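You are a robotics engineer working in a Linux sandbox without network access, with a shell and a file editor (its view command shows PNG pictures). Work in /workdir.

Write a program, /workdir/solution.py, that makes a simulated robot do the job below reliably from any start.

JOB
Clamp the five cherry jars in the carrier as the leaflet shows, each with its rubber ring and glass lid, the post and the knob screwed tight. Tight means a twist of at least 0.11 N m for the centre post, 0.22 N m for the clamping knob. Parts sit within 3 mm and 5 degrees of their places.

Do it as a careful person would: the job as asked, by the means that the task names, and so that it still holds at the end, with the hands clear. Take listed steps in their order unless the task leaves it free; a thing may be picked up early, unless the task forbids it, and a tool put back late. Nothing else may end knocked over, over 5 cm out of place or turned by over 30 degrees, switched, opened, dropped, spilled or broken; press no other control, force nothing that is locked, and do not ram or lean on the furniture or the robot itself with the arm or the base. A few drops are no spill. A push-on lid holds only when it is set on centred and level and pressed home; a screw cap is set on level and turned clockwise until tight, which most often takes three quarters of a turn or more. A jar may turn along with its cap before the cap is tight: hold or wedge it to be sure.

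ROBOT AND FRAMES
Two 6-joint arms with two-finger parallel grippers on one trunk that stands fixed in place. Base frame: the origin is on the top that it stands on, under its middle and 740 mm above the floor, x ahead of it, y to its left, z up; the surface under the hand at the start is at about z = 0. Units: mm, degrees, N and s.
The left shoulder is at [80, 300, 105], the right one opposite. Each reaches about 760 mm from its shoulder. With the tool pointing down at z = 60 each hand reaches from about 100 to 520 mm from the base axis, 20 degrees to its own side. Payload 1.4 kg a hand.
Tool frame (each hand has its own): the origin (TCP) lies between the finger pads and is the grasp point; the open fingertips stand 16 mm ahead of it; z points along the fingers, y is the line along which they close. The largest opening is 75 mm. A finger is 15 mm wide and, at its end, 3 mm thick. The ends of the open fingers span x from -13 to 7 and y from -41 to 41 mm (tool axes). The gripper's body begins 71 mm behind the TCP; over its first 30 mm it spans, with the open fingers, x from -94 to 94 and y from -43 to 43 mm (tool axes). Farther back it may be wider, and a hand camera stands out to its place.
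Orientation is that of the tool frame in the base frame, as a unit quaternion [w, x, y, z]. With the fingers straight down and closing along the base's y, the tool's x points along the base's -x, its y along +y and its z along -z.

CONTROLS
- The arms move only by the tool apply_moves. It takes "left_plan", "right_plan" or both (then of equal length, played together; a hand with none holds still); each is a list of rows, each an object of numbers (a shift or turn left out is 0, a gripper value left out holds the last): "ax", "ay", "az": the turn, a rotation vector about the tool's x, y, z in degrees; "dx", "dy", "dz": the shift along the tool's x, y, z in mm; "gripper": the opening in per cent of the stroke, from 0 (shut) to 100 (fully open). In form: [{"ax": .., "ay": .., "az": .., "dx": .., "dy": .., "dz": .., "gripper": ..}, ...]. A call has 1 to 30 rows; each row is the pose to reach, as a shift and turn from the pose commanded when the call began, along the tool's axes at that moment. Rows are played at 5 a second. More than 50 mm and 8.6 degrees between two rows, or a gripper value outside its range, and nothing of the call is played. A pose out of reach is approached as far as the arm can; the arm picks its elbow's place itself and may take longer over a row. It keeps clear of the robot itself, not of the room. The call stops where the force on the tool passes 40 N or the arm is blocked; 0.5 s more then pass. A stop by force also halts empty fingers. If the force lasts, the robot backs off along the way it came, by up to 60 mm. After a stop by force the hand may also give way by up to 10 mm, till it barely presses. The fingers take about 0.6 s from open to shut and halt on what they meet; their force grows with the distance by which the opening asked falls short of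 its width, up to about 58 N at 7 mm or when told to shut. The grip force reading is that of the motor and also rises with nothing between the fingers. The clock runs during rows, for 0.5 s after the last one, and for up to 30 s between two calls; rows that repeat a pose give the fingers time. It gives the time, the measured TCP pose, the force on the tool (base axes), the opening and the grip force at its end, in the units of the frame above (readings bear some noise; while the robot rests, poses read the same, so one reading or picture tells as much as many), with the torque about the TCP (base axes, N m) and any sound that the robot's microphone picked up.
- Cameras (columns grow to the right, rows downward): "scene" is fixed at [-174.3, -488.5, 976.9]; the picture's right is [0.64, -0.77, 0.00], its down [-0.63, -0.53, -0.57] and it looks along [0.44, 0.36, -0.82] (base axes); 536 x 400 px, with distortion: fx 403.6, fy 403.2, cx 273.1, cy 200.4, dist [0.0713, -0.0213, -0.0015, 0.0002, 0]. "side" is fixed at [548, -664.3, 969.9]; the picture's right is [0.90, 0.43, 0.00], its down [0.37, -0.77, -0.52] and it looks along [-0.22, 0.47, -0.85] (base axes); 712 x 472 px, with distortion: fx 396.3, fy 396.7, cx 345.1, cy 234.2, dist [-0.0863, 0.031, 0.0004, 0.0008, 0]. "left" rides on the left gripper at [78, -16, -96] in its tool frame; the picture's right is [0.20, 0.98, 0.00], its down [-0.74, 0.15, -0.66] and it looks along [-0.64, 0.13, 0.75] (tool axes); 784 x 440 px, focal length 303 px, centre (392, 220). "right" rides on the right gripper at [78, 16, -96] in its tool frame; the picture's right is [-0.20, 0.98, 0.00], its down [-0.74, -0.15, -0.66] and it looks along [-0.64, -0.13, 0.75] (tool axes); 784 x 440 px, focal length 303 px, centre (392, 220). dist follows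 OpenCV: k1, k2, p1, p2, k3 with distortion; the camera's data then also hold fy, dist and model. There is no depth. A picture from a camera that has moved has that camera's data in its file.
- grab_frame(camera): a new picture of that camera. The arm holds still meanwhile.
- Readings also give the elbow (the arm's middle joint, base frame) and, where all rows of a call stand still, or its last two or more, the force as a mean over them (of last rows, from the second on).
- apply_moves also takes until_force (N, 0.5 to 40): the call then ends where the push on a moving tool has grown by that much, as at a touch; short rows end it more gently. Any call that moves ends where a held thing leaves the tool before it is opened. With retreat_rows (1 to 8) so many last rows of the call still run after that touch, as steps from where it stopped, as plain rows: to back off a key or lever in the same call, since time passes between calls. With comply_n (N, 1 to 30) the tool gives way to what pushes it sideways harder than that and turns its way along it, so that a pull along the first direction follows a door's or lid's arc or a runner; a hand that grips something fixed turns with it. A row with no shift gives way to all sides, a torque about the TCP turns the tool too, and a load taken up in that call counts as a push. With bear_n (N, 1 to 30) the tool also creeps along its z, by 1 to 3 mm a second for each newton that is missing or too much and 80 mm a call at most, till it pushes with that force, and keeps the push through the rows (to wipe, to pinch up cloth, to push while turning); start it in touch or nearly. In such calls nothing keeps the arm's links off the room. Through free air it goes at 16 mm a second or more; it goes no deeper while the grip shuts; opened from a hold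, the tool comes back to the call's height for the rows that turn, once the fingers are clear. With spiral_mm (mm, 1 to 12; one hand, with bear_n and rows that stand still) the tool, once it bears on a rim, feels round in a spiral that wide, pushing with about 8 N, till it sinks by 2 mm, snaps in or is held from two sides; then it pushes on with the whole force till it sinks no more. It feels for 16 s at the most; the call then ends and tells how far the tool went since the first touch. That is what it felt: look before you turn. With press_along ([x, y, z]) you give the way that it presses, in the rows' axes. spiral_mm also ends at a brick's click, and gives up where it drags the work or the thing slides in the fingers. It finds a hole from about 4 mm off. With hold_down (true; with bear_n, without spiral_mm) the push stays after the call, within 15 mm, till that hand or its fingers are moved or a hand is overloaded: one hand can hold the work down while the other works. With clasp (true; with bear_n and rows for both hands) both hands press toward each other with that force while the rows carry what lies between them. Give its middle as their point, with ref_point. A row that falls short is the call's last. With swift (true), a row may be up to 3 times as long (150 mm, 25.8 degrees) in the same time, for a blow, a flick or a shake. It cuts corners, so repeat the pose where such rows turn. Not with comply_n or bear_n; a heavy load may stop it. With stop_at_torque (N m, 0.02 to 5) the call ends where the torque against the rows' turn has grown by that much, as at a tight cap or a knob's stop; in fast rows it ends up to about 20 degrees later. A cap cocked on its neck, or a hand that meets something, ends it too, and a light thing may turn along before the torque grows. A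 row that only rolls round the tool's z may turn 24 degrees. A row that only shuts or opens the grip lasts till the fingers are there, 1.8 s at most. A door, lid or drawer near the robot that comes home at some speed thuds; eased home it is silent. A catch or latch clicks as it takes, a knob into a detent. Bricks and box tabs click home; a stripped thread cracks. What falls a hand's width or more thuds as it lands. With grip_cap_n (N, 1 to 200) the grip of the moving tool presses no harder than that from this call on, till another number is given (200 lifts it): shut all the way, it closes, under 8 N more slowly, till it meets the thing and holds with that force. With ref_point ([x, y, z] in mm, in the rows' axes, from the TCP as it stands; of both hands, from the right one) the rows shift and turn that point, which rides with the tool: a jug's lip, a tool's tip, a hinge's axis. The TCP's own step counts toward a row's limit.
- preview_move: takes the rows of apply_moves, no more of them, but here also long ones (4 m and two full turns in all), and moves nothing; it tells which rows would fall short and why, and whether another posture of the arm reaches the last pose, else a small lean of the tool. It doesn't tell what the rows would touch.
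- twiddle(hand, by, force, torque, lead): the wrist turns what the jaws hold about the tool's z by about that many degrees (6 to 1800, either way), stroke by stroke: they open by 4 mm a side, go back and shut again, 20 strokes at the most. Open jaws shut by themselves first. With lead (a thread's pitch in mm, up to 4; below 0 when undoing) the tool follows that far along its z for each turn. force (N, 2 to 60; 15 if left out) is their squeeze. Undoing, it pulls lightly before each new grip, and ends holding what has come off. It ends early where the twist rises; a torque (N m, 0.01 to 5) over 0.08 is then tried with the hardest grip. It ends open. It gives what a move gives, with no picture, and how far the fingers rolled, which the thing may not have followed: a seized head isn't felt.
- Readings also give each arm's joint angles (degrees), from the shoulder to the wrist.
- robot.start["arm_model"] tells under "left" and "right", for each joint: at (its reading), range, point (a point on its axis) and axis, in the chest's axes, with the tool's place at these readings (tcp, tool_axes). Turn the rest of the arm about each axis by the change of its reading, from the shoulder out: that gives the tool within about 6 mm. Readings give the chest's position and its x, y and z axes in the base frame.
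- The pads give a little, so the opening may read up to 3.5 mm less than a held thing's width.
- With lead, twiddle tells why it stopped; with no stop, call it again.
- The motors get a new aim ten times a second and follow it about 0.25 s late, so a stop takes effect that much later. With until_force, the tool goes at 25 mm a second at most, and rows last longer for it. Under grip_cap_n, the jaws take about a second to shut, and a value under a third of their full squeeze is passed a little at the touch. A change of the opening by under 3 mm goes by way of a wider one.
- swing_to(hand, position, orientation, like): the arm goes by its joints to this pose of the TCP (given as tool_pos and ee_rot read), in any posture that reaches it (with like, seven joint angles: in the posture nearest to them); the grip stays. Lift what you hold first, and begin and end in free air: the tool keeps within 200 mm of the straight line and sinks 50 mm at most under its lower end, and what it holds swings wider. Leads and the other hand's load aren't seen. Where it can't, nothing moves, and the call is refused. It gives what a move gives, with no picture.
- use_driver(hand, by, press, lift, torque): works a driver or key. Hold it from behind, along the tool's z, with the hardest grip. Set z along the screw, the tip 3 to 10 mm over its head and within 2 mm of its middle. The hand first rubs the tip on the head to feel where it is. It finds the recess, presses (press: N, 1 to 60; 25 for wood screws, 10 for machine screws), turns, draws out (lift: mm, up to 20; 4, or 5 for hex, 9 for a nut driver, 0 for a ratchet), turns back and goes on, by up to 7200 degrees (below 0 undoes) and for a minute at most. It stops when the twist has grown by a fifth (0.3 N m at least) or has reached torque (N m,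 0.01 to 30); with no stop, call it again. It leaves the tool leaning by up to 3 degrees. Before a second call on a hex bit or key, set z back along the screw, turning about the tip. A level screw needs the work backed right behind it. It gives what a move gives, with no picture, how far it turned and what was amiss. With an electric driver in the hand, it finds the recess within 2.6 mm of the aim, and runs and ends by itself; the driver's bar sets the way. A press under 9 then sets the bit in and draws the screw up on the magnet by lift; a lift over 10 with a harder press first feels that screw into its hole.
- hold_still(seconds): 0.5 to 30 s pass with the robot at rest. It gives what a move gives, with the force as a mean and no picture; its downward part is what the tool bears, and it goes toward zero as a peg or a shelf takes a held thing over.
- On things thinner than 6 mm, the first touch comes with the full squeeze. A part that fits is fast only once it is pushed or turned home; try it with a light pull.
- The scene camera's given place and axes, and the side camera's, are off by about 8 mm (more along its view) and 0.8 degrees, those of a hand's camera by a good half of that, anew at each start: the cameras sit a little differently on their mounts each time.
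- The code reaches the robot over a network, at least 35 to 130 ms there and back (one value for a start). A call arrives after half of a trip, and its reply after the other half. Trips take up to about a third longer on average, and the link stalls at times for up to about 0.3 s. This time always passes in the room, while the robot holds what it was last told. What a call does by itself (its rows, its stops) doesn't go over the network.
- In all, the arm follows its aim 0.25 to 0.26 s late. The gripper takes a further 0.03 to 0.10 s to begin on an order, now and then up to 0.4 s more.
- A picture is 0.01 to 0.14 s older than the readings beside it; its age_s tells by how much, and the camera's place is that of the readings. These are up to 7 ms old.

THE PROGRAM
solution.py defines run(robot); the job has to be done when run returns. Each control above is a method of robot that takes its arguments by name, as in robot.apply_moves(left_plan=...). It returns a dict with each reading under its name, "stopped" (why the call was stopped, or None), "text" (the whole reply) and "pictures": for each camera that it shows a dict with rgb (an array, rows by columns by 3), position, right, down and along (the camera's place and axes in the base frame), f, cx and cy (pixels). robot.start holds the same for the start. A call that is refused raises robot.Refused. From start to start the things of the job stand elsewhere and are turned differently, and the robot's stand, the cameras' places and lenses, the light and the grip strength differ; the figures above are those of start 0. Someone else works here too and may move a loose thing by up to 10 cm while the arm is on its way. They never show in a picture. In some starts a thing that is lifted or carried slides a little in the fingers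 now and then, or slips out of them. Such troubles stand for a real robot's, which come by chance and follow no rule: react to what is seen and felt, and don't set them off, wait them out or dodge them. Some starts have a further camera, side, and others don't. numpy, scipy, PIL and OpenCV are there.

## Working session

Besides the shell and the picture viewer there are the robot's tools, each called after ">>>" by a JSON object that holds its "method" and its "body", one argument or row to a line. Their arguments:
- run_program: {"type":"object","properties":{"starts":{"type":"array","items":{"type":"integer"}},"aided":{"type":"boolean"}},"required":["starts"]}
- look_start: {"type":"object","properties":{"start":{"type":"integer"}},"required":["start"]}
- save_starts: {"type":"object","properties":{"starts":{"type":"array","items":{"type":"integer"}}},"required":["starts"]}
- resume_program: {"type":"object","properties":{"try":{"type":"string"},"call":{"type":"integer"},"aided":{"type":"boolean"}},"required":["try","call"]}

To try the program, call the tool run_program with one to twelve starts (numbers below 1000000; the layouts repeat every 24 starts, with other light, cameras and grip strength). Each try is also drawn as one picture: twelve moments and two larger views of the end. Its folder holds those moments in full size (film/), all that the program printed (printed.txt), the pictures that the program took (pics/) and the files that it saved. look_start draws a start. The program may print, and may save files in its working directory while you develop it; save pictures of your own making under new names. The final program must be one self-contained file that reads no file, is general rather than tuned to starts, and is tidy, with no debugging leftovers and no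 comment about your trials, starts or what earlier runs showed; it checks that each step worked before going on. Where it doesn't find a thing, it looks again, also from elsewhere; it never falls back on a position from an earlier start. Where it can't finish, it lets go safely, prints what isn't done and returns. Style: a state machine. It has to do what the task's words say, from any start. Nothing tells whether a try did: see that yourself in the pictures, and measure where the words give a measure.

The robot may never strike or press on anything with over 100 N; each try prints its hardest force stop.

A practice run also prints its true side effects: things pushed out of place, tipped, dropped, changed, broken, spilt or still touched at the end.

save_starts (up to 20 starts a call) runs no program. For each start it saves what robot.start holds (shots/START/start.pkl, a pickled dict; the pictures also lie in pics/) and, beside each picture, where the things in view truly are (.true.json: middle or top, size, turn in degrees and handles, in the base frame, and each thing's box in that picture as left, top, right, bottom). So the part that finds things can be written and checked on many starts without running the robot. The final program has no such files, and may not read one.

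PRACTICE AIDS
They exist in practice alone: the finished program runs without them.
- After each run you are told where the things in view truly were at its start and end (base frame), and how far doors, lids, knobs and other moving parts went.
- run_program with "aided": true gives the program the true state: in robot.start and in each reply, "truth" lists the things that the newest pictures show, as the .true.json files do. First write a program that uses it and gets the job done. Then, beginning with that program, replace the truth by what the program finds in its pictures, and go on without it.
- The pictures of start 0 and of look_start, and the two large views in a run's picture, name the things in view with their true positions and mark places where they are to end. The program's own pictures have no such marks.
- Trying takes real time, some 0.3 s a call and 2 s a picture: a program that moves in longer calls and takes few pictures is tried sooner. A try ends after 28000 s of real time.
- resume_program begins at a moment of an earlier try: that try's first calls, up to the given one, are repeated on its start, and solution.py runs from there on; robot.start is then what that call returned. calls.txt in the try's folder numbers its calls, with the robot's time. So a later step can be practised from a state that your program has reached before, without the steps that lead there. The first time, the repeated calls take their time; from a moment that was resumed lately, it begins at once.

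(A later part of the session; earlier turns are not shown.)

```bash
cd /workdir; cat src/j_job.py
```

```text
# ---------------------------------------------------------------- the job

# The leaflet's steps, with the height of each part on its holder.
STEPS = {"post": 6.3, "jar": 8., "ring": 65.5, "lid": 67.5, "star": 88.6, "washer": 112.4, "knob": 122.4}
# For the screwed parts: the twist to reach, and the height above their places under which the thread has begun.
TORQUES, THREADS = {"post": .18, "knob": .33}, {"post": 7.2, "knob": 9.2}
SURVEY = np.array([(25, -12, 78, 70, 0, 0), (22, 0, 95, 80, -45, 90), (0, 15, 75, 82, -45, 90), (-6, -16, 104, 83, 10, 85),
                   (-30, 8, 85, 82, -45, 90), (-58, -3, 95, 83, -42, 90), (-88, 12, 72, 82, -40, 105),
                   (-45, -18, 104, 83, -10, -85), (-6, 15, 78, 81, 44, -105)], float)
LOOKOUTS = [(x, y) for y in (0, 200, -200, 400, -400) for x in (220, 400)] + [(120, 140), (120, -140)]
AROUND = (0, 35, 35, 70, 70, 70, 120, 120, 120)
PATIENCE, PECKS, TURNS = 90, 6, 10


def places_for(scene, kind):
    """The places of a kind that are still empty."""
    carrier, raised = scene.one("carrier"), shift(z=STEPS[kind])
    if kind == "jar":
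        places = [Place(carrier, raised @ turn(Z, angle) @ shift(POCKET_RADIUS)) for angle in FIVE]
    else:
        places = [Place(holder, raised) for holder in (scene.all("jar") if kind in ("ring", "lid") else [carrier])]
    return [place for place in places
            if not any(thing.placed and norm(thing.at - place.pose[:3, 3]) < 20 for thing in scene.all(kind))]


def offset_of(thing, place):
    """How far a thing is from its place: sideways, above, in tilt and in the turn that counts."""
    local = inv(place.pose) @ thing.pose
    period = 360 / len(turns_of(thing.kind))
    return np.array([norm(local[:2, 3]), local[2, 3], tilt_of(local), abs(wrap(yaw_of(local), period)) * (period > YAW_STEP)])


def sits(thing, place):
    """Whether a part is in its place, or for a screwed part on its thread."""
    limits = [3, 3 + THREADS.get(thing.kind, 0), 5, 180 if thing.kind == "ring" else 4.5]
    borne_out = (thing.fallen or thing.parent is place.holder) and thing.credit > .5
    return borne_out and (np.abs(offset_of(thing, place)) < limits).all()


def doubt_of(thing):
    """Covariance of a step that a thing may have made unnoticed."""
    kind, yaw = thing.kind, 10 * bool(PERIOD[thing.kind])
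    if isinstance(thing.parent, Arm):
        pads = adjoint(inv(thing.local) @ shift(z=GRIPS[kind].depth))
        sigma = [1.5, .4, 1.5, 1, 2 if kind == "knob" else 5, 4 if kind == "ring" else 1]
        return pads @ np.diag(np.square(sigma)) @ pads.T + np.diag([0, 0, 3. ** 2, 0, 0, 0])
    if thing.fallen:
        return thing.noise([4, 4, 3, 7, 7, 7])
    if thing.parent is None:
        return thing.noise(np.add(flat(7, yaw), [0, 0, 2, 3, 3, 0] if kind == "ring" else 0))
    return thing.noise([0, 0, 1, 0, 0, yaw] if thing.placed else [2.5, 2.5, 3, 6, 6, yaw])


class State(Enum):
    SURVEY = "survey"
    CHOOSE = "choose"
    SEARCH = "search"
    APPROACH = "approach"
    GRASP = "grasp"
    CARRY = "carry"
    TUMBLE = "tumble"
    SEAT = "seat"
    HOOK = "hook"
    RELEASE = "release"
    CHECK = "check"
    STRADDLE = "straddle"
    TIGHTEN = "tighten"
    TWIST = "twist"
    RECOVER = "recover"
    FINISH = "finish"


class Job:
    """The state machine: each state's method does its step and returns the next state."""

    def __init__(self, robot):
        self.scene = Scene()
        self.body = Body(robot, self.scene)
        self.arm = self.thing = self.grasp_pose = self.place = self.stroke = None
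        self.turn, self.patience, self.mishaps, self.searches = 0., PATIENCE, 0, 0
        self.tight, self.twisted, self.shots = set(), [], []

    def run(self, state=State.SURVEY):
        while state:
            self.patience -= 1
            try:
                state = self.step(state)
            except Trouble as trouble:
                print(f"Trouble in the step '{state.value}': {trouble}")
                state = None if state is State.FINISH else State.RECOVER if self.patience > -30 else State.FINISH
        for kind in STEPS:
            if not self.scene.one("carrier") or places_for(self.scene, kind) or kind in TORQUES.keys() - self.tight:
                print(f"Not done: {kind}")

    def step(self, state):
        return getattr(self, state.value)()

    # ------------------------------------------------------------ shared moves

    def use(self, arm):
        """Make an arm the working one; the other is parked."""
        if self.arm not in (arm, None):
            self.body.travel(self.arm, PARKED[self.arm.hand])
        self.arm = arm

    def look(self, *wanted):
        """Take a picture with the working arm; wanted things are also sought a little off their places."""
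        arm, scene, rgb = self.arm, self.scene, self.body.shoot(self.arm)
        picture = scene.picture_of(arm, rgb)
        scene.follow(arm, picture, {thing: doubt_of(thing) for thing in wanted if thing})
        scene.refind(arm, picture)
        return Shot(arm, arm.gap, arm.camera, rgb)

    def holds(self):
        """Whether the gap between the fingers is that of the part."""
        width = GRIPS[self.thing.kind].width
        return max(width - 5.5, 1.5) < self.arm.gap < width + 3

    def watch(self):
        """Look at the held part and at the carrier."""
        self.look(self.thing, self.scene.one("carrier"))
        if not self.holds():
            raise Trouble(f"the {self.thing.kind} is not in the hand")

    def lose(self):
        """Note that the part has left the hand and lies somewhere below."""
        self.arm.held, self.thing.credit, self.searches = None, 0, 0
        self.thing.put(upright([*self.thing.at[:2], 0]), unplaced(self.thing.kind), fallen=True)

    def taking(self, height=0.):
        """Tool pose for the planned grasp, or so far before it."""
        tool = resting(self.thing.pose) @ self.grasp_pose
        return tool @ shift(z=-height) if self.thing.fallen else shift(z=height) @ tool

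    def placing(self, height=0.):
        """Tool pose that has the held thing in its place, or so far above it."""
        return shift(z=height) @ landing(self.thing.kind, self.place, turn(Z, self.turn) @ inv(self.thing.local))

    def highest(self, pose_at, low, high):
        """The posture at the greatest height that leaves the arm some room."""
        qs = self.arm.joints_for(pose_at(np.linspace(high, low, 6)))
        room = np.minimum(joint_room(qs), Room(self.scene, self.arm).clearance(qs) / 2)
        return qs[np.argmax(room > min(3, room.max() - .01))]

    def lower(self, aim, heights):
        """Go down by stages to these heights over aim, till something is in the way; returns how far short the hand stayed."""
        arm, bore = self.arm, self.arm.bears
        for stage, height in enumerate(heights):
            self.body.glide(arm, shift(z=height - heights[stage - 1]) @ arm.pose if stage else shift(z=height) @ aim, 4)
            short = arm.pose[2, 3] - aim[2, 3] - height
            if short + (arm.bears - bore) / 2 > 3.5:
                break
        return max(short, 0)

    @property
    def mouth(self):
        return GRIPS[self.thing.kind].mouth * (self.place.holder is not None)

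    # ------------------------------------------------------------ states

    def survey(self):
        scene, body, shots = self.scene, self.body, []
        for hand, arm in scene.arms.items():
            body.sweep(arm, np.array([arm.q[0], -5, 72, 70, 0, 0]))
            body.sweep(arm, PARKED[hand])
        for hand, arm in scene.arms.items():
            for q in SURVEY:
                body.sweep(arm, MIRRORED[hand] * q)
                shots.append((arm, arm.q, body.shoot(arm)))
            body.sweep(arm, PARKED[hand])
        frontal = shots[::len(SURVEY)]
        scene.survey([shot for i, shot in enumerate(shots) if i % len(SURVEY)] + frontal)
        body.take(body.reply)
        return State.CHOOSE

    def choose(self):
        """Find the first step that is not done, and a way to do it."""
        scene = self.scene
        if self.patience < 0:
            return State.FINISH
        if scene.one("stand") and not scene.one("post"):
            scene.add("post", shift(z=7), [.7, .7, .5, 1, 1, 17], scene.one("stand")).credit = 1
        self.thing = scene.one("carrier")
        if self.thing is None or scene.missed("carrier"):
            return State.SEARCH
        for kind in STEPS:
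            for thing, place in product(scene.all(kind), places_for(scene, kind)):
                if sits(thing, place):
                    if thing.fallen:
                        thing.put(inv(place.holder.pose) @ thing.pose, [1, 1, 1, 1, 1, 3], place.holder)
                    thing.placed, self.patience, self.searches = True, PATIENCE, 0
            places = places_for(scene, kind)
            if places:
                break
            if kind in TORQUES and kind not in self.tight:
                self.thing = scene.one(kind)
                return State.STRADDLE
            if kind == "ring" and not any(lid.placed for lid in scene.all("lid")):
                for ring in scene.all(kind):
                    if ring.placed and abs(yaw_of(ring.local)) > 3.5 and self.twisted.count(ring) < 3:
                        self.twisted.append(ring)
                        self.thing = ring.parent
                        return State.STRADDLE
        else:
            return State.FINISH
        return self.choose_part(kind, places)

    def choose_part(self, kind, places):
        """A part that has gone missing, has fallen or sits badly comes before the others."""
        scene, missed = self.scene, self.scene.missed(kind)
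        things = [thing for thing in scene.all(kind) if not thing.placed and thing not in missed]
        if not things or missed and self.searches < 8:
            self.thing = next(iter(missed), None)
            return State.SEARCH
        for thing in things:
            if any(thing.parent is place.holder for place in places):
                things, places = [thing], [min(places, key=lambda place: offset_of(thing, place)[0])]
                break
        fallen = [thing for thing in things if thing.fallen]
        plan = fallen and plan_for(scene, fallen, places) or plan_for(scene, things, places)
        if plan is None:
            self.thing = things[0]
            self.thing.fallen = True
            return State.SEARCH
        self.use(plan.arm)
        self.shots = []
        self.thing, self.grasp_pose, self.place = plan.thing, plan.grasp, plan.place
        return State.APPROACH

    def search(self):
        """Look from one more place: round where the thing was last, then all over the table."""
        scene, thing, spots = self.scene, self.thing, LOOKOUTS
        if thing:
            spots = [thing.at[:2] + polar(radius, 137 * i) for i, radius in enumerate(AROUND)] + spots
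        arm, posture = lookout(scene, spots[self.searches % len(spots)], 137 * self.searches)
        self.searches += 1
        self.use(arm)
        self.body.travel(arm, posture, gap=OPEN)
        self.shots = self.shots[-4:] + [self.look(thing)]
        if thing and thing.kind in STEPS and thing.credit < .5 and len(self.shots) > 2 and locate(scene, thing, self.shots):
            self.look(thing)
        return State.CHOOSE

    def approach(self):
        thing, planned = self.thing, self.thing.pose
        over, gap = GRIPS[thing.kind].over, (release_gap if thing.fallen else approach_gap)(thing.kind)
        for short in (90, 0):
            self.body.travel(self.arm, self.highest(self.taking, over, over + 15), short, gap)
            self.look(thing)
            change = difference(thing.pose, planned)
            if thing.credit < .5 or norm(change[:3]) > 12 or abs(change[5]) > 12:
                return State.CHOOSE
        return State.GRASP

    def grasp(self):
        body, arm, thing, grip = self.body, self.arm, self.thing, GRIPS[self.thing.kind]
        planned, bore = thing.at, arm.bears
        for height in (grip.over / 2.5, 0):
            body.glide(arm, self.taking(height), 8)
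            if norm(difference(arm.pose, self.taking(height))[:3]) + (arm.bears - bore) / 2 > 11:
                arm.bar()
                raise Trouble(f"the hand does not get to the {thing.kind}")
            self.look(thing)
            if thing.credit < .5 or norm(thing.at - planned) > 8:
                raise Trouble(f"the {thing.kind} is not where it was")
        body.settle(arm, self.taking(), 1.3)
        body.grip(arm, 0, grip.force)
        if not self.holds():
            raise Trouble(f"the fingers missed the {thing.kind}")
        local = inv(arm.pose) @ thing.pose
        local[1, 3] += .8 * (inv(self.grasp_pose)[1, 3] - local[1, 3])
        sigma = [2.5, .8, .8, 2, 1.5, 6] if thing.kind == "ring" else [1, .4, .8, .7, 1.5, 5 * bool(PERIOD[thing.kind])]
        sigma, lift = (np.maximum(sigma, [2, 0, 2, 3, 4, 3]), 70) if thing.fallen else (sigma, grip.lift)
        thing.put(local, sigma, arm)
        arm.held, self.mishaps = thing, 0
        body.rise(arm, lift)
        self.watch()
        return State.CARRY if self.place else State.TUMBLE

    def tumble(self):
        """Let the part go over a bare spot, turned as well as the grip allows, to be found and taken anew."""
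        body, arm, thing = self.body, self.arm, self.thing
        tool = dropping(self.scene, arm, thing)
        if tool is None:
            raise Trouble(f"there is nowhere to lay the {thing.kind}")
        body.travel(arm, arm.joints_for(shift(z=25) @ tool))
        self.watch()
        body.glide(arm, tool, 5)
        body.grip(arm, release_gap(thing.kind))
        thing.tumbles += 1
        self.lose()
        body.glide(arm, tool @ shift(z=-25), 8)
        return State.RECOVER

    def carry(self):
        body, arm, thing, place = self.body, self.arm, self.thing, self.place
        hover, planned, turns = self.mouth + HOVER, place.pose, turns_of(thing.kind)
        table = place_merits(self.scene, arm, thing, place, turn(Z, turns) @ inv(thing.local))
        if not table.any():
            raise Trouble(f"the {thing.kind} cannot be put down as it is held")
        self.turn = turns[table.argmax()]
        for short in (90, 0):
            body.travel(arm, self.highest(self.placing, hover, hover + 20), short)
            self.watch()
            if norm(place.pose[:3, 3] - planned[:3, 3]) > 12:
                return State.CARRY
        body.glide(arm, self.placing(hover), 6)
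        self.watch()
        return State.HOOK if thing.kind == "ring" and self.mouth else State.SEAT

    def hook(self):
        """Lower a ring with its far side round the neck, and draw it back against the glass."""
        body, arm = self.body, self.arm
        outward = (fingertip(self.placing()) - self.place.pose[:3, 3]) / WALL * [1, 1, 0]
        body.glide(arm, shift(*-1.2 * outward) @ self.placing(4), 4)
        self.watch()
        body.glide(arm, shift(*-1.2 * outward) @ self.placing(.3), 3)
        body.glide(arm, shift(*1.3 * outward) @ self.placing(), 2)
        return State.RELEASE

    def seat(self):
        """Lower the part; where it lands on a rim or jams, lift it, aim anew and try again."""
        body, arm, thing, place, mouth = self.body, self.arm, self.thing, self.place, self.mouth
        screwed = mouth and thing.kind in THREADS
        heights = [mouth - 4] if screwed else np.linspace(-1.5, mouth - 3.5, 1 + int((mouth + 2) / 4.5))[::-1]
        for peck in range(PECKS):
            aside = shift(*polar(.7 * (peck > 1), 137 * peck))
            body.glide(arm, aside @ self.placing(mouth + 2), 4)
            body.settle(arm, aside @ self.placing(mouth + 2), .9, 1)
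            short = self.lower(aside @ self.placing(), heights)
            self.watch()
            sideways, above, tilt, _ = offset_of(thing, place)
            if screwed:
                down = above + np.clip(sideways - 1, 0, 1) < THREADS[thing.kind] + .1 * peck and sideways < 4
            else:
                down = above < min(mouth / 2 or 8, 6) and (sideways < 3 or not mouth)
            if down and tilt < 4 and not thing.strayed:
                if short > 2 and not screwed:
                    body.glide(arm, shift(z=short - 1) @ arm.pose)
                return State.RELEASE
            body.glide(arm, shift(z=short + max(mouth + 4 - above, 3)) @ arm.pose, 5)
            self.watch()
        raise Trouble(f"the {thing.kind} does not go on")

    def release(self):
        body, arm, thing, place = self.body, self.arm, self.thing, self.place
        body.grip(arm, release_gap(thing.kind))
        local, yaw_sigma = inv(place.pose) @ thing.pose, 3 * bool(PERIOD[thing.kind])
        if place.holder is None:
            at, sigma = [*local[:2, 3], 0], flat(2, yaw_sigma)
        elif thing.kind in THREADS:
            at, sigma = [0, 0, local[2, 3]], [.1, .1, 1, .2, .2, yaw_sigma]
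        else:
            at, sigma = [0, 0, 0], [.6, .6, .4, .2, .2, yaw_sigma]
        thing.put(place.local @ upright(at, yaw_of(local) * bool(PERIOD[thing.kind])), sigma, place.holder)
        arm.held = None
        body.rise(arm, GRIPS[thing.kind].over)
        return State.CHECK

    def check(self):
        """See where the part has come to rest."""
        self.look(self.thing)
        if not self.thing.seen:
            self.body.rise(self.arm, 35)
            self.look(self.thing)
        return State.CHOOSE

    def turning(self, yaw, height=0.):
        """Tool pose at a yaw about the part that is turned, or so far above it."""
        return shift(z=height) @ upright(self.thing.at) @ turn(Z, yaw) @ self.stroke.grasp

    def first_yaw(self):
        """Where the next stroke begins: as far back as may be, on the post's flats, or midway for a jar."""
        first = self.stroke.first
        if self.thing.kind == "jar":
            return (first + self.stroke.last) / 2
        return first - (first - yaw_of(self.thing.pose) - 30) % 60 * (self.thing.kind == "post")

    def straddle(self):
        body, thing = self.body, self.thing
        self.stroke = stroke_for(self.scene, thing)
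        if self.stroke.merit <= 0:
            raise Trouble(f"no hand can turn the {thing.kind}")
        self.use(self.stroke.arm)
        over, yaw = GRIPS[thing.kind].over, self.first_yaw()
        body.travel(self.arm, self.highest(lambda height: self.turning(yaw, height), .6 * over, over + 10), 0, approach_gap(thing.kind))
        self.look(thing)
        body.glide(self.arm, self.turning(yaw, 5), 8)
        self.look(thing)
        return State.TIGHTEN if thing.kind in TORQUES else State.TWIST

    def swing(self, start, end, press, step):
        """Rows that take the hand round the part."""
        return paced(self.arm.hand, self.arm.joints_for(self.turning(np.linspace(start, end, 25), -press)), step)

    def tighten(self):
        """Stroke by stroke, till the twist rises again at once in a fresh grip."""
        body, arm, thing, kind = self.body, self.arm, self.thing, self.thing.kind
        risen, yaw, total = False, self.first_yaw(), 0
        while total < 360 * TURNS:
            body.glide(arm, self.turning(yaw))
            body.settle(arm, self.turning(yaw), 2, 1)
            body.grip(arm, 0, 40)
            if abs(arm.gap - GRIPS[kind].width) > 4:
                raise Trouble(f"the fingers missed the {kind}")
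            before = yaw_of(arm.pose @ inv(self.stroke.grasp))
            rows = self.swing(yaw, self.stroke.last, 1.5, 12 if risen else 40)
            stopped = body.attempt(arm, rows, stop_at_torque=TORQUES[kind])
            after = yaw_of(arm.pose @ inv(self.stroke.grasp))
            turned = (before - after + 30) % 360 - 30
            total += max(turned, 45)
            thing.local = thing.local @ turn(Z, wrap(after - 30 - yaw_of(thing.pose), 60))
            thing.loosen([0, 0, .4, 0, 0, 5 * bool(PERIOD[kind])])
            thing.parent.loosen(flat(1, .7))
            body.grip(arm, release_gap(kind))
            self.look(thing, thing.parent)
            again, risen = risen and turned < 25, "torque" in (stopped or "")
            if risen and again and thing.local[2, 3] < STEPS[kind] + 4:
                self.tight.add(kind)
                self.patience = PATIENCE
                body.rise(arm, GRIPS[kind].over)
                return State.CHOOSE
            reached, yaw = yaw - turned, self.first_yaw()
            body.play(arm, self.swing(reached, yaw, 0, 40))
        self.patience -= 30
        raise Trouble(f"the {kind} does not get tight")

    def twist(self):
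        """Turn a jar in its pocket till its ring's tab points outward."""
        body, arm, ring, yaw = self.body, self.arm, self.twisted[-1], self.first_yaw()
        body.glide(arm, self.turning(yaw))
        body.settle(arm, self.turning(yaw), 1.3)
        body.grip(arm, 0, 20)
        before = yaw_of(arm.pose @ inv(self.stroke.grasp))
        body.play(arm, self.swing(yaw, np.clip(yaw - yaw_of(ring.local), self.stroke.last, self.stroke.first), 0, 15))
        ring.local = turn(Z, yaw_of(arm.pose @ inv(self.stroke.grasp)) - before) @ ring.local
        ring.loosen(flat(.3, 2))
        body.grip(arm, release_gap("jar"))
        body.rise(arm, GRIPS["jar"].over)
        self.look(ring)
        return State.CHOOSE

    def recover(self):
        """Get clear; go on with the part if it is still in the hand, else let go and see how things stand."""
        body, arm, thing = self.body, self.arm, self.thing
        if arm is None:
            return State.FINISH
        self.mishaps += 1
        if arm.held and self.holds():
            body.rise(arm, 12 + (self.mouth if self.place and offset_of(thing, self.place)[0] < 20 else 0))
            self.look(thing)
            if self.mishaps > 1 or self.patience < 0:
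                self.place = halfway_stop(self.scene, arm, thing)
            return State.CARRY if self.place else State.TUMBLE
        body.grip(arm, arm.gap + 10)
        if arm.held:
            self.lose()
        body.rise(arm, 45)
        self.shots = [self.look()]
        return State.CHOOSE

    def finish(self):
        """Set down what is still held, and leave the hands clear."""
        body, arm = self.body, self.arm
        if arm and arm.held:
            way = arm.joints_for(shift(z=np.linspace(0, -arm.held.at[2] - 5, 20)) @ arm.pose)
            body.attempt(arm, paced(arm.hand, np.vstack([arm.q, way[joint_room(way) > 0]]), 5), until_force=10)
            body.grip(arm, arm.gap + 10)
            arm.held.put(arm.held.pose, flat(5))
            arm.held = None
            body.rise(arm, 60)
        self.use(None)


def run(robot):
    Job(robot).run()
```

```bash
cd /workdir; cat src/a_kin.py src/b_solids.py src/c_parts.py
```

```text
"""Clamp five cherry jars in their carrier: post, jars, rings, lids, star, washer, knob.

Units are mm and degrees; poses are 4x4 matrices in the base frame unless said otherwise.
"""
from enum import Enum
from itertools import product
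from typing import NamedTuple

import cv2
import numpy as np
from scipy.sparse.csgraph import dijkstra
from scipy.spatial.transform import Rotation

# ---------------------------------------------------------------- poses

UP = np.array([0., 0., 1.])
X, Y, Z = 0, 1, 2


def turn(axis, angle):
    """Pose (or stack of poses) that turns about a coordinate axis."""
    a = np.radians(angle)
    i, j = (axis + 1) % 3, (axis + 2) % 3
    T = np.tile(np.eye(4), np.shape(a) + (1, 1))
    T[..., i, i] = T[..., j, j] = np.cos(a)
    T[..., j, i] = np.sin(a)
    T[..., i, j] = -np.sin(a)
    return T


def shift(x=0., y=0., z=0.):
    """Pose (or stack of poses) that shifts."""
    p = np.stack(np.broadcast_arrays(x, y, z), -1)
    T = np.tile(np.eye(4), p.shape[:-1] + (1, 1))
    T[..., :3, 3] = p
    return T


def pose_of(v):
    """Pose from a shift and a rotation vector."""
    T = shift(*v[:3])
    T[:3, :3] = cv2.Rodrigues(np.radians(np.asarray(v[3:], float)))[0]
    return T


def vector_of(T):
    """Shift and rotation vector of a pose."""
    return np.concatenate([T[..., :3, 3], Rotation.from_matrix(T[..., :3, :3]).as_rotvec(degrees=True)], -1)


def inv(T):
    return np.linalg.inv(T)


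def apply(T, points):
    return points @ np.swapaxes(T[..., :3, :3], -1, -2) + T[..., None, :3, 3]


def nudged(T, v):
    """Pose T shifted and turned about its own origin by v, in the outer axes."""
    out = pose_of(np.r_[0, 0, 0, v[3:]]) @ T
    out[:3, 3] = T[:3, 3] + v[:3]
    return out


def difference(A, B):
    """The v for which nudged(B, v) is A."""
    v = vector_of(A @ inv(B))
    v[..., :3] = A[..., :3, 3] - B[..., :3, 3]
    return v


def adjoint(T):
    """Matrix that takes a small step in T's axes into the outer axes."""
    A = np.kron(np.eye(2), T[:3, :3])
    A[:3, 3:] = np.radians(np.cross(T[:3, 3], T[:3, :3].T).T)
    return A


def norm(v):
    return np.linalg.norm(v, axis=-1)


def wrap(angle, period=360.):
    return (angle + period / 2) % period - period / 2


def polar(radius, angle):
    return radius * np.array([np.cos(np.radians(angle)), np.sin(np.radians(angle))])


def bearing(v):
    return np.degrees(np.arctan2(v[..., 1], v[..., 0]))


def yaw_of(T):
    return bearing(T[..., :3, 0])


def tilt_of(T):
    return np.degrees(np.arccos(np.clip(T[..., 2, 2], -1, 1)))


def upright(p, yaw=0.):
    return shift(*p) @ turn(Z, yaw)


# ---------------------------------------------------------------- arm kinematics

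SIDE = {"left": 1, "right": -1}
OTHER = {"left": "right", "right": "left"}
DOWN = turn(Y, 180)
WRIST_TO_TCP = np.array([44., 0., 166.3])
UPPER_ARM, FOREARM, WRIST_LINK = 264., np.array([245., 60.]), 74.
Q_LOW = np.array([-140., -85., 8., -88., -88., -118.])
Q_HIGH = np.array([140., 115., 172., 88., 88., 118.])
CAMERA = pose_of([78.2, 16.2, -96.5, -29.501, -36.25, 96.817])


def base_of(hand):
    return np.array([60., 300. * SIDE[hand], 105.])


def joints_of(hand, reading):
    """The six joint angles, signed as for the right arm."""
    m = -SIDE[hand]
    return np.array([m * reading[0], reading[1], reading[3], reading[4], m * (reading[5] - 90), m * reading[6]])


def links(hand, q):
    """Frames of the six joints and of the tool."""
    q = np.asarray(q, float)
    frames = [shift(*base_of(hand)) @ turn(Z, q[..., 0])]
    frames.append(frames[-1] @ shift(20) @ turn(Y, q[..., 1]))
    frames.append(frames[-1] @ shift(z=UPPER_ARM) @ turn(Y, q[..., 2] - 90))
    frames.append(frames[-1] @ shift(FOREARM[0], 0, FOREARM[1]) @ turn(Y, q[..., 3] - 90))
    frames.append(frames[-1] @ shift(z=-WRIST_LINK) @ turn(X, -q[..., 4]))
    frames.append(frames[-1] @ turn(Z, -q[..., 5]))
    frames.append(frames[-1] @ DOWN @ shift(*WRIST_TO_TCP))
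    return frames


def forward(hand, q):
    return links(hand, q)[-1]


def inverse(hand, T):
    """Joint angles for a tool pose (or a stack of them); NaN where it is too far."""
    w = T[..., :3, 3] - T[..., :3, :3] @ WRIST_TO_TCP - base_of(hand)
    q1 = bearing(w)
    M = turn(Z, -q1) @ T @ DOWN
    q5 = np.arcsin(np.clip(M[..., 1, 2], -1, 1))
    q6 = -np.arctan2(M[..., 1, 0], M[..., 1, 1])
    pitch = np.arctan2(M[..., 0, 2], M[..., 2, 2])
    out = np.hypot(w[..., 0], w[..., 1]) - 20 + WRIST_LINK * np.sin(pitch)
    up = w[..., 2] + WRIST_LINK * np.cos(pitch)
    fore = norm(FOREARM)
    c = (out ** 2 + up ** 2 - UPPER_ARM ** 2 - fore ** 2) / (2 * UPPER_ARM * fore)
    elbow = np.arccos(np.where(np.abs(c) < 1, c, np.nan))
    q2 = np.arctan2(out, up) - np.arctan2(fore * np.sin(elbow), UPPER_ARM + fore * np.cos(elbow))
    q3 = elbow + np.arctan2(FOREARM[1], FOREARM[0])
    return np.degrees(np.stack([np.radians(q1), q2, q3, pitch + np.pi - q2 - q3, q5, q6], -1))


def joint_room(q):
    """Degrees to the nearest joint limit; a nearly stretched elbow counts as one."""
    room = np.minimum((q - Q_LOW).min(-1), (Q_HIGH - q).min(-1))
    return np.nan_to_num(np.minimum(room, q[..., 2] - 30), nan=-99.)


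# ---------------------------------------------------------------- solids

class Tube:
    """Upright cylinder, with or without a bore."""

    def __init__(self, radius, bottom, top, bore=0., at=(0., 0.), step=2.5):
        self.radius, self.bottom, self.top, self.bore, self.step = radius, bottom, top, bore, step
        self.at = np.array([at[0], at[1], 0.])

    def hit(self, eye, rays):
        """Multiple of each ray at which it meets the solid; inf for a miss."""
        eye = eye - self.at
        down = np.where(np.abs(rays[:, 2]) < 1e-9, 1e-9, rays[:, 2])
        low, high = (self.bottom - eye[2]) / down, (self.top - eye[2]) / down
        flat = (rays[:, :2] ** 2).sum(1) + 1e-12
        mid = -(rays[:, :2] @ eye[:2]) / flat
        offset = mid ** 2 - eye[:2] @ eye[:2] / flat
        half = np.sqrt(np.maximum(offset + self.radius ** 2 / flat, 0))
        enter = np.maximum(np.minimum(low, high), mid - half)
        leave = np.minimum(np.maximum(low, high), mid + half)
        half = np.sqrt(np.maximum(offset + self.bore ** 2 / flat, 0))
        enter = np.where(np.abs(enter - mid) < half, mid + half, enter)
        return np.where((enter < leave) & (enter > 0), enter, np.inf)

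    def edges(self, eye):
        """Points and tangents of the rims and of the sides as seen from eye."""
        points, tangents = [], []
        for radius in (self.radius, self.bore):
            count = max(int(2 * np.pi * radius / self.step), 20) if radius else 0
            x, y = polar(1, np.linspace(1, 361, count, endpoint=False))
            for z in (self.bottom, self.top):
                points.append(np.c_[radius * x, radius * y, np.full(count, z)])
                tangents.append(np.c_[-y, x, 0 * x])
        eye = eye - self.at
        half = np.degrees(np.arccos(min(self.radius / (norm(eye[:2]) + 1e-9), 1)))
        for angle in (bearing(eye) - half, bearing(eye) + half):
            foot = polar(self.radius, angle)
            side = segment([*foot, self.bottom], [*foot, self.top], self.step)
            points.append(side[0])
            tangents.append(side[1])
        return np.vstack(points) + self.at, np.vstack(tangents)


class Glass(Tube):
    """A cylinder that has edges but hides nothing."""

    def hit(self, eye, rays):
        return np.full(len(rays), np.inf)


class Plain(Tube):
    """A cylinder that is black or behind glass, so that only its silhouette shows."""


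class Prism:
    """Upright prism on a convex, anticlockwise polygon."""

    def __init__(self, corners, bottom, top, step=2.5):
        corners = np.array(corners, float)
        sides = np.roll(corners, -1, 0) - corners
        self.normals = np.vstack([np.c_[sides[:, 1], -sides[:, 0], 0 * sides[:, 0]] / norm(sides)[:, None], UP, -UP])
        self.offsets = np.r_[(self.normals[:-2, :2] * corners).sum(1), top, -bottom]
        lines = [segment([*a, z0], [*b, z1], step) for a, side in zip(corners, sides)
                 for b, z0, z1 in ((a + side, bottom, bottom), (a + side, top, top), (a, bottom, top))]
        self.lines = tuple(np.vstack(part) for part in zip(*lines))

    def hit(self, eye, rays):
        slope = rays @ self.normals.T
        slope = np.where(np.abs(slope) < 1e-9, 1e-9, slope)
        cut = (self.offsets - self.normals @ eye) / slope
        enter, leave = np.where(slope < 0, cut, -np.inf).max(1), np.where(slope > 0, cut, np.inf).min(1)
        return np.where((enter < leave) & (enter > 0), enter, np.inf)

    def edges(self, eye):
        return self.lines


def segment(a, b, step):
    """Evenly spaced points between a and b, and their tangents."""
    a, b = np.array(a, float), np.array(b, float)
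    count = max(int(norm(b - a) / step), 1)
    return a + np.outer((np.arange(count) + .5) / count, b - a), np.tile((b - a) / norm(b - a), (count, 1))


def bar(start, end, width, angle=0.):
    """Corners of a rectangle that runs outward in the direction angle."""
    along, across = polar(1, angle), polar(width / 2, angle + 90)
    return [start * along - across, end * along - across, end * along + across, start * along + across]


def first_hit(solids, eye, rays):
    return np.min([solid.hit(eye, rays) for solid in solids], 0)


# ---------------------------------------------------------------- the parts, each in a frame at the middle of its underside

FIVE = np.arange(5) * 72.
POCKET_RADIUS, RACK_HEIGHT = 66., 16.
POCKETS = polar(POCKET_RADIUS, FIVE).T

SOLIDS = {
    "carrier": [Tube(103, 0, 8, step=5), Tube(3.7, 8, 14.2)] + [Tube(32.1, 8, 22, 29, at, 4) for at in POCKETS],
    "jar": [Plain(25.6, 4, 61.2), Plain(19.5, 61.2, 70), Glass(28, 0, 65), Glass(22.2, 65, 72.5)],
    "ring": [Tube(28.5, 0, 3, 23), Prism(bar(26.5, 37.5, 11.7), 0, 3, 1.5)],
    "lid": [Tube(28.4, .7, 13)],
    "star": [Tube(14.05, 4.3, 24, 4.5)] + [Prism(bar(10, POCKET_RADIUS, 13.8, angle), 4.3, 6.7, 5) for angle in FIVE]
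            + [Tube(11.8, 1.5, 6.8, 0, at, 3) for at in POCKETS],
    "washer": [Tube(12, 0, 10, 4.1, step=1.5)],
    "knob": [Tube(18.2, 12.7, 24, step=2), Plain(10.7, 0, 12.7, step=2)],
    "stand": [Tube(27.8, 0, 7), Tube(20, 7, 24, 11.7)],
    "post": [Prism(polar(10.5, np.arange(0, 360, 60)).T, 0, 79), Tube(3.65, 79, 123.7, step=2)],
}
# Upright columns (x, y, radius, top) that cover each kind.
COLUMNS = {
    "carrier": [(0, 0, 103, 8), (0, 0, 4, 14.5)] + [(*at, 32.5, 22) for at in POCKETS],
    "jar": [(0, 0, 28, 66), (0, 0, 22.5, 75)],
    "ring": [(0, 0, 28.5, 3), (32, 0, 7.5, 3)],
    "lid": [(0, 0, 28.5, 13)],
    "star": [(0, 0, 14, 24)] + [(*polar(r, angle), width, 7) for angle in FIVE
                                for r, width in ((24, 7), (36, 7), (48, 7), (66, 11.5))],
    "washer": [(0, 0, 12, 10)],
    "knob": [(0, 0, 18.5, 24)],
    "stand": [(0, 0, 28, 7), (0, 0, 20, 24)],
    "post": [(0, 0, 10.5, 79), (0, 0, 5, 124)],
}
RADIUS = {kind: max(np.hypot(x, y) + radius for x, y, radius, _ in columns) for kind, columns in COLUMNS.items()}
RADIUS["ring"] = 29.
HEIGHT = {kind: max(column[3] for column in columns) for kind, columns in COLUMNS.items()}
COUNT = {kind: 5 if kind in ("jar", "ring", "lid") else 1 for kind in SOLIDS}
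# The turn after which a kind looks the same again; 0 for round ones.
PERIOD = dict.fromkeys(SOLIDS, 0) | {"carrier": 72, "ring": 360, "star": 72, "post": 60}
# How much less sharp than usual a kind's outline is, and how much later than its nearness suggests it is measured.
VAGUE = {"jar": 2, "stand": 2, "lid": 1.5, "post": 1.5, "knob": 1.5, "star": 1.3}
TRICKY = {"post": 4, "jar": 2, "stand": 2, "knob": 1.5, "washer": 1.5}
```

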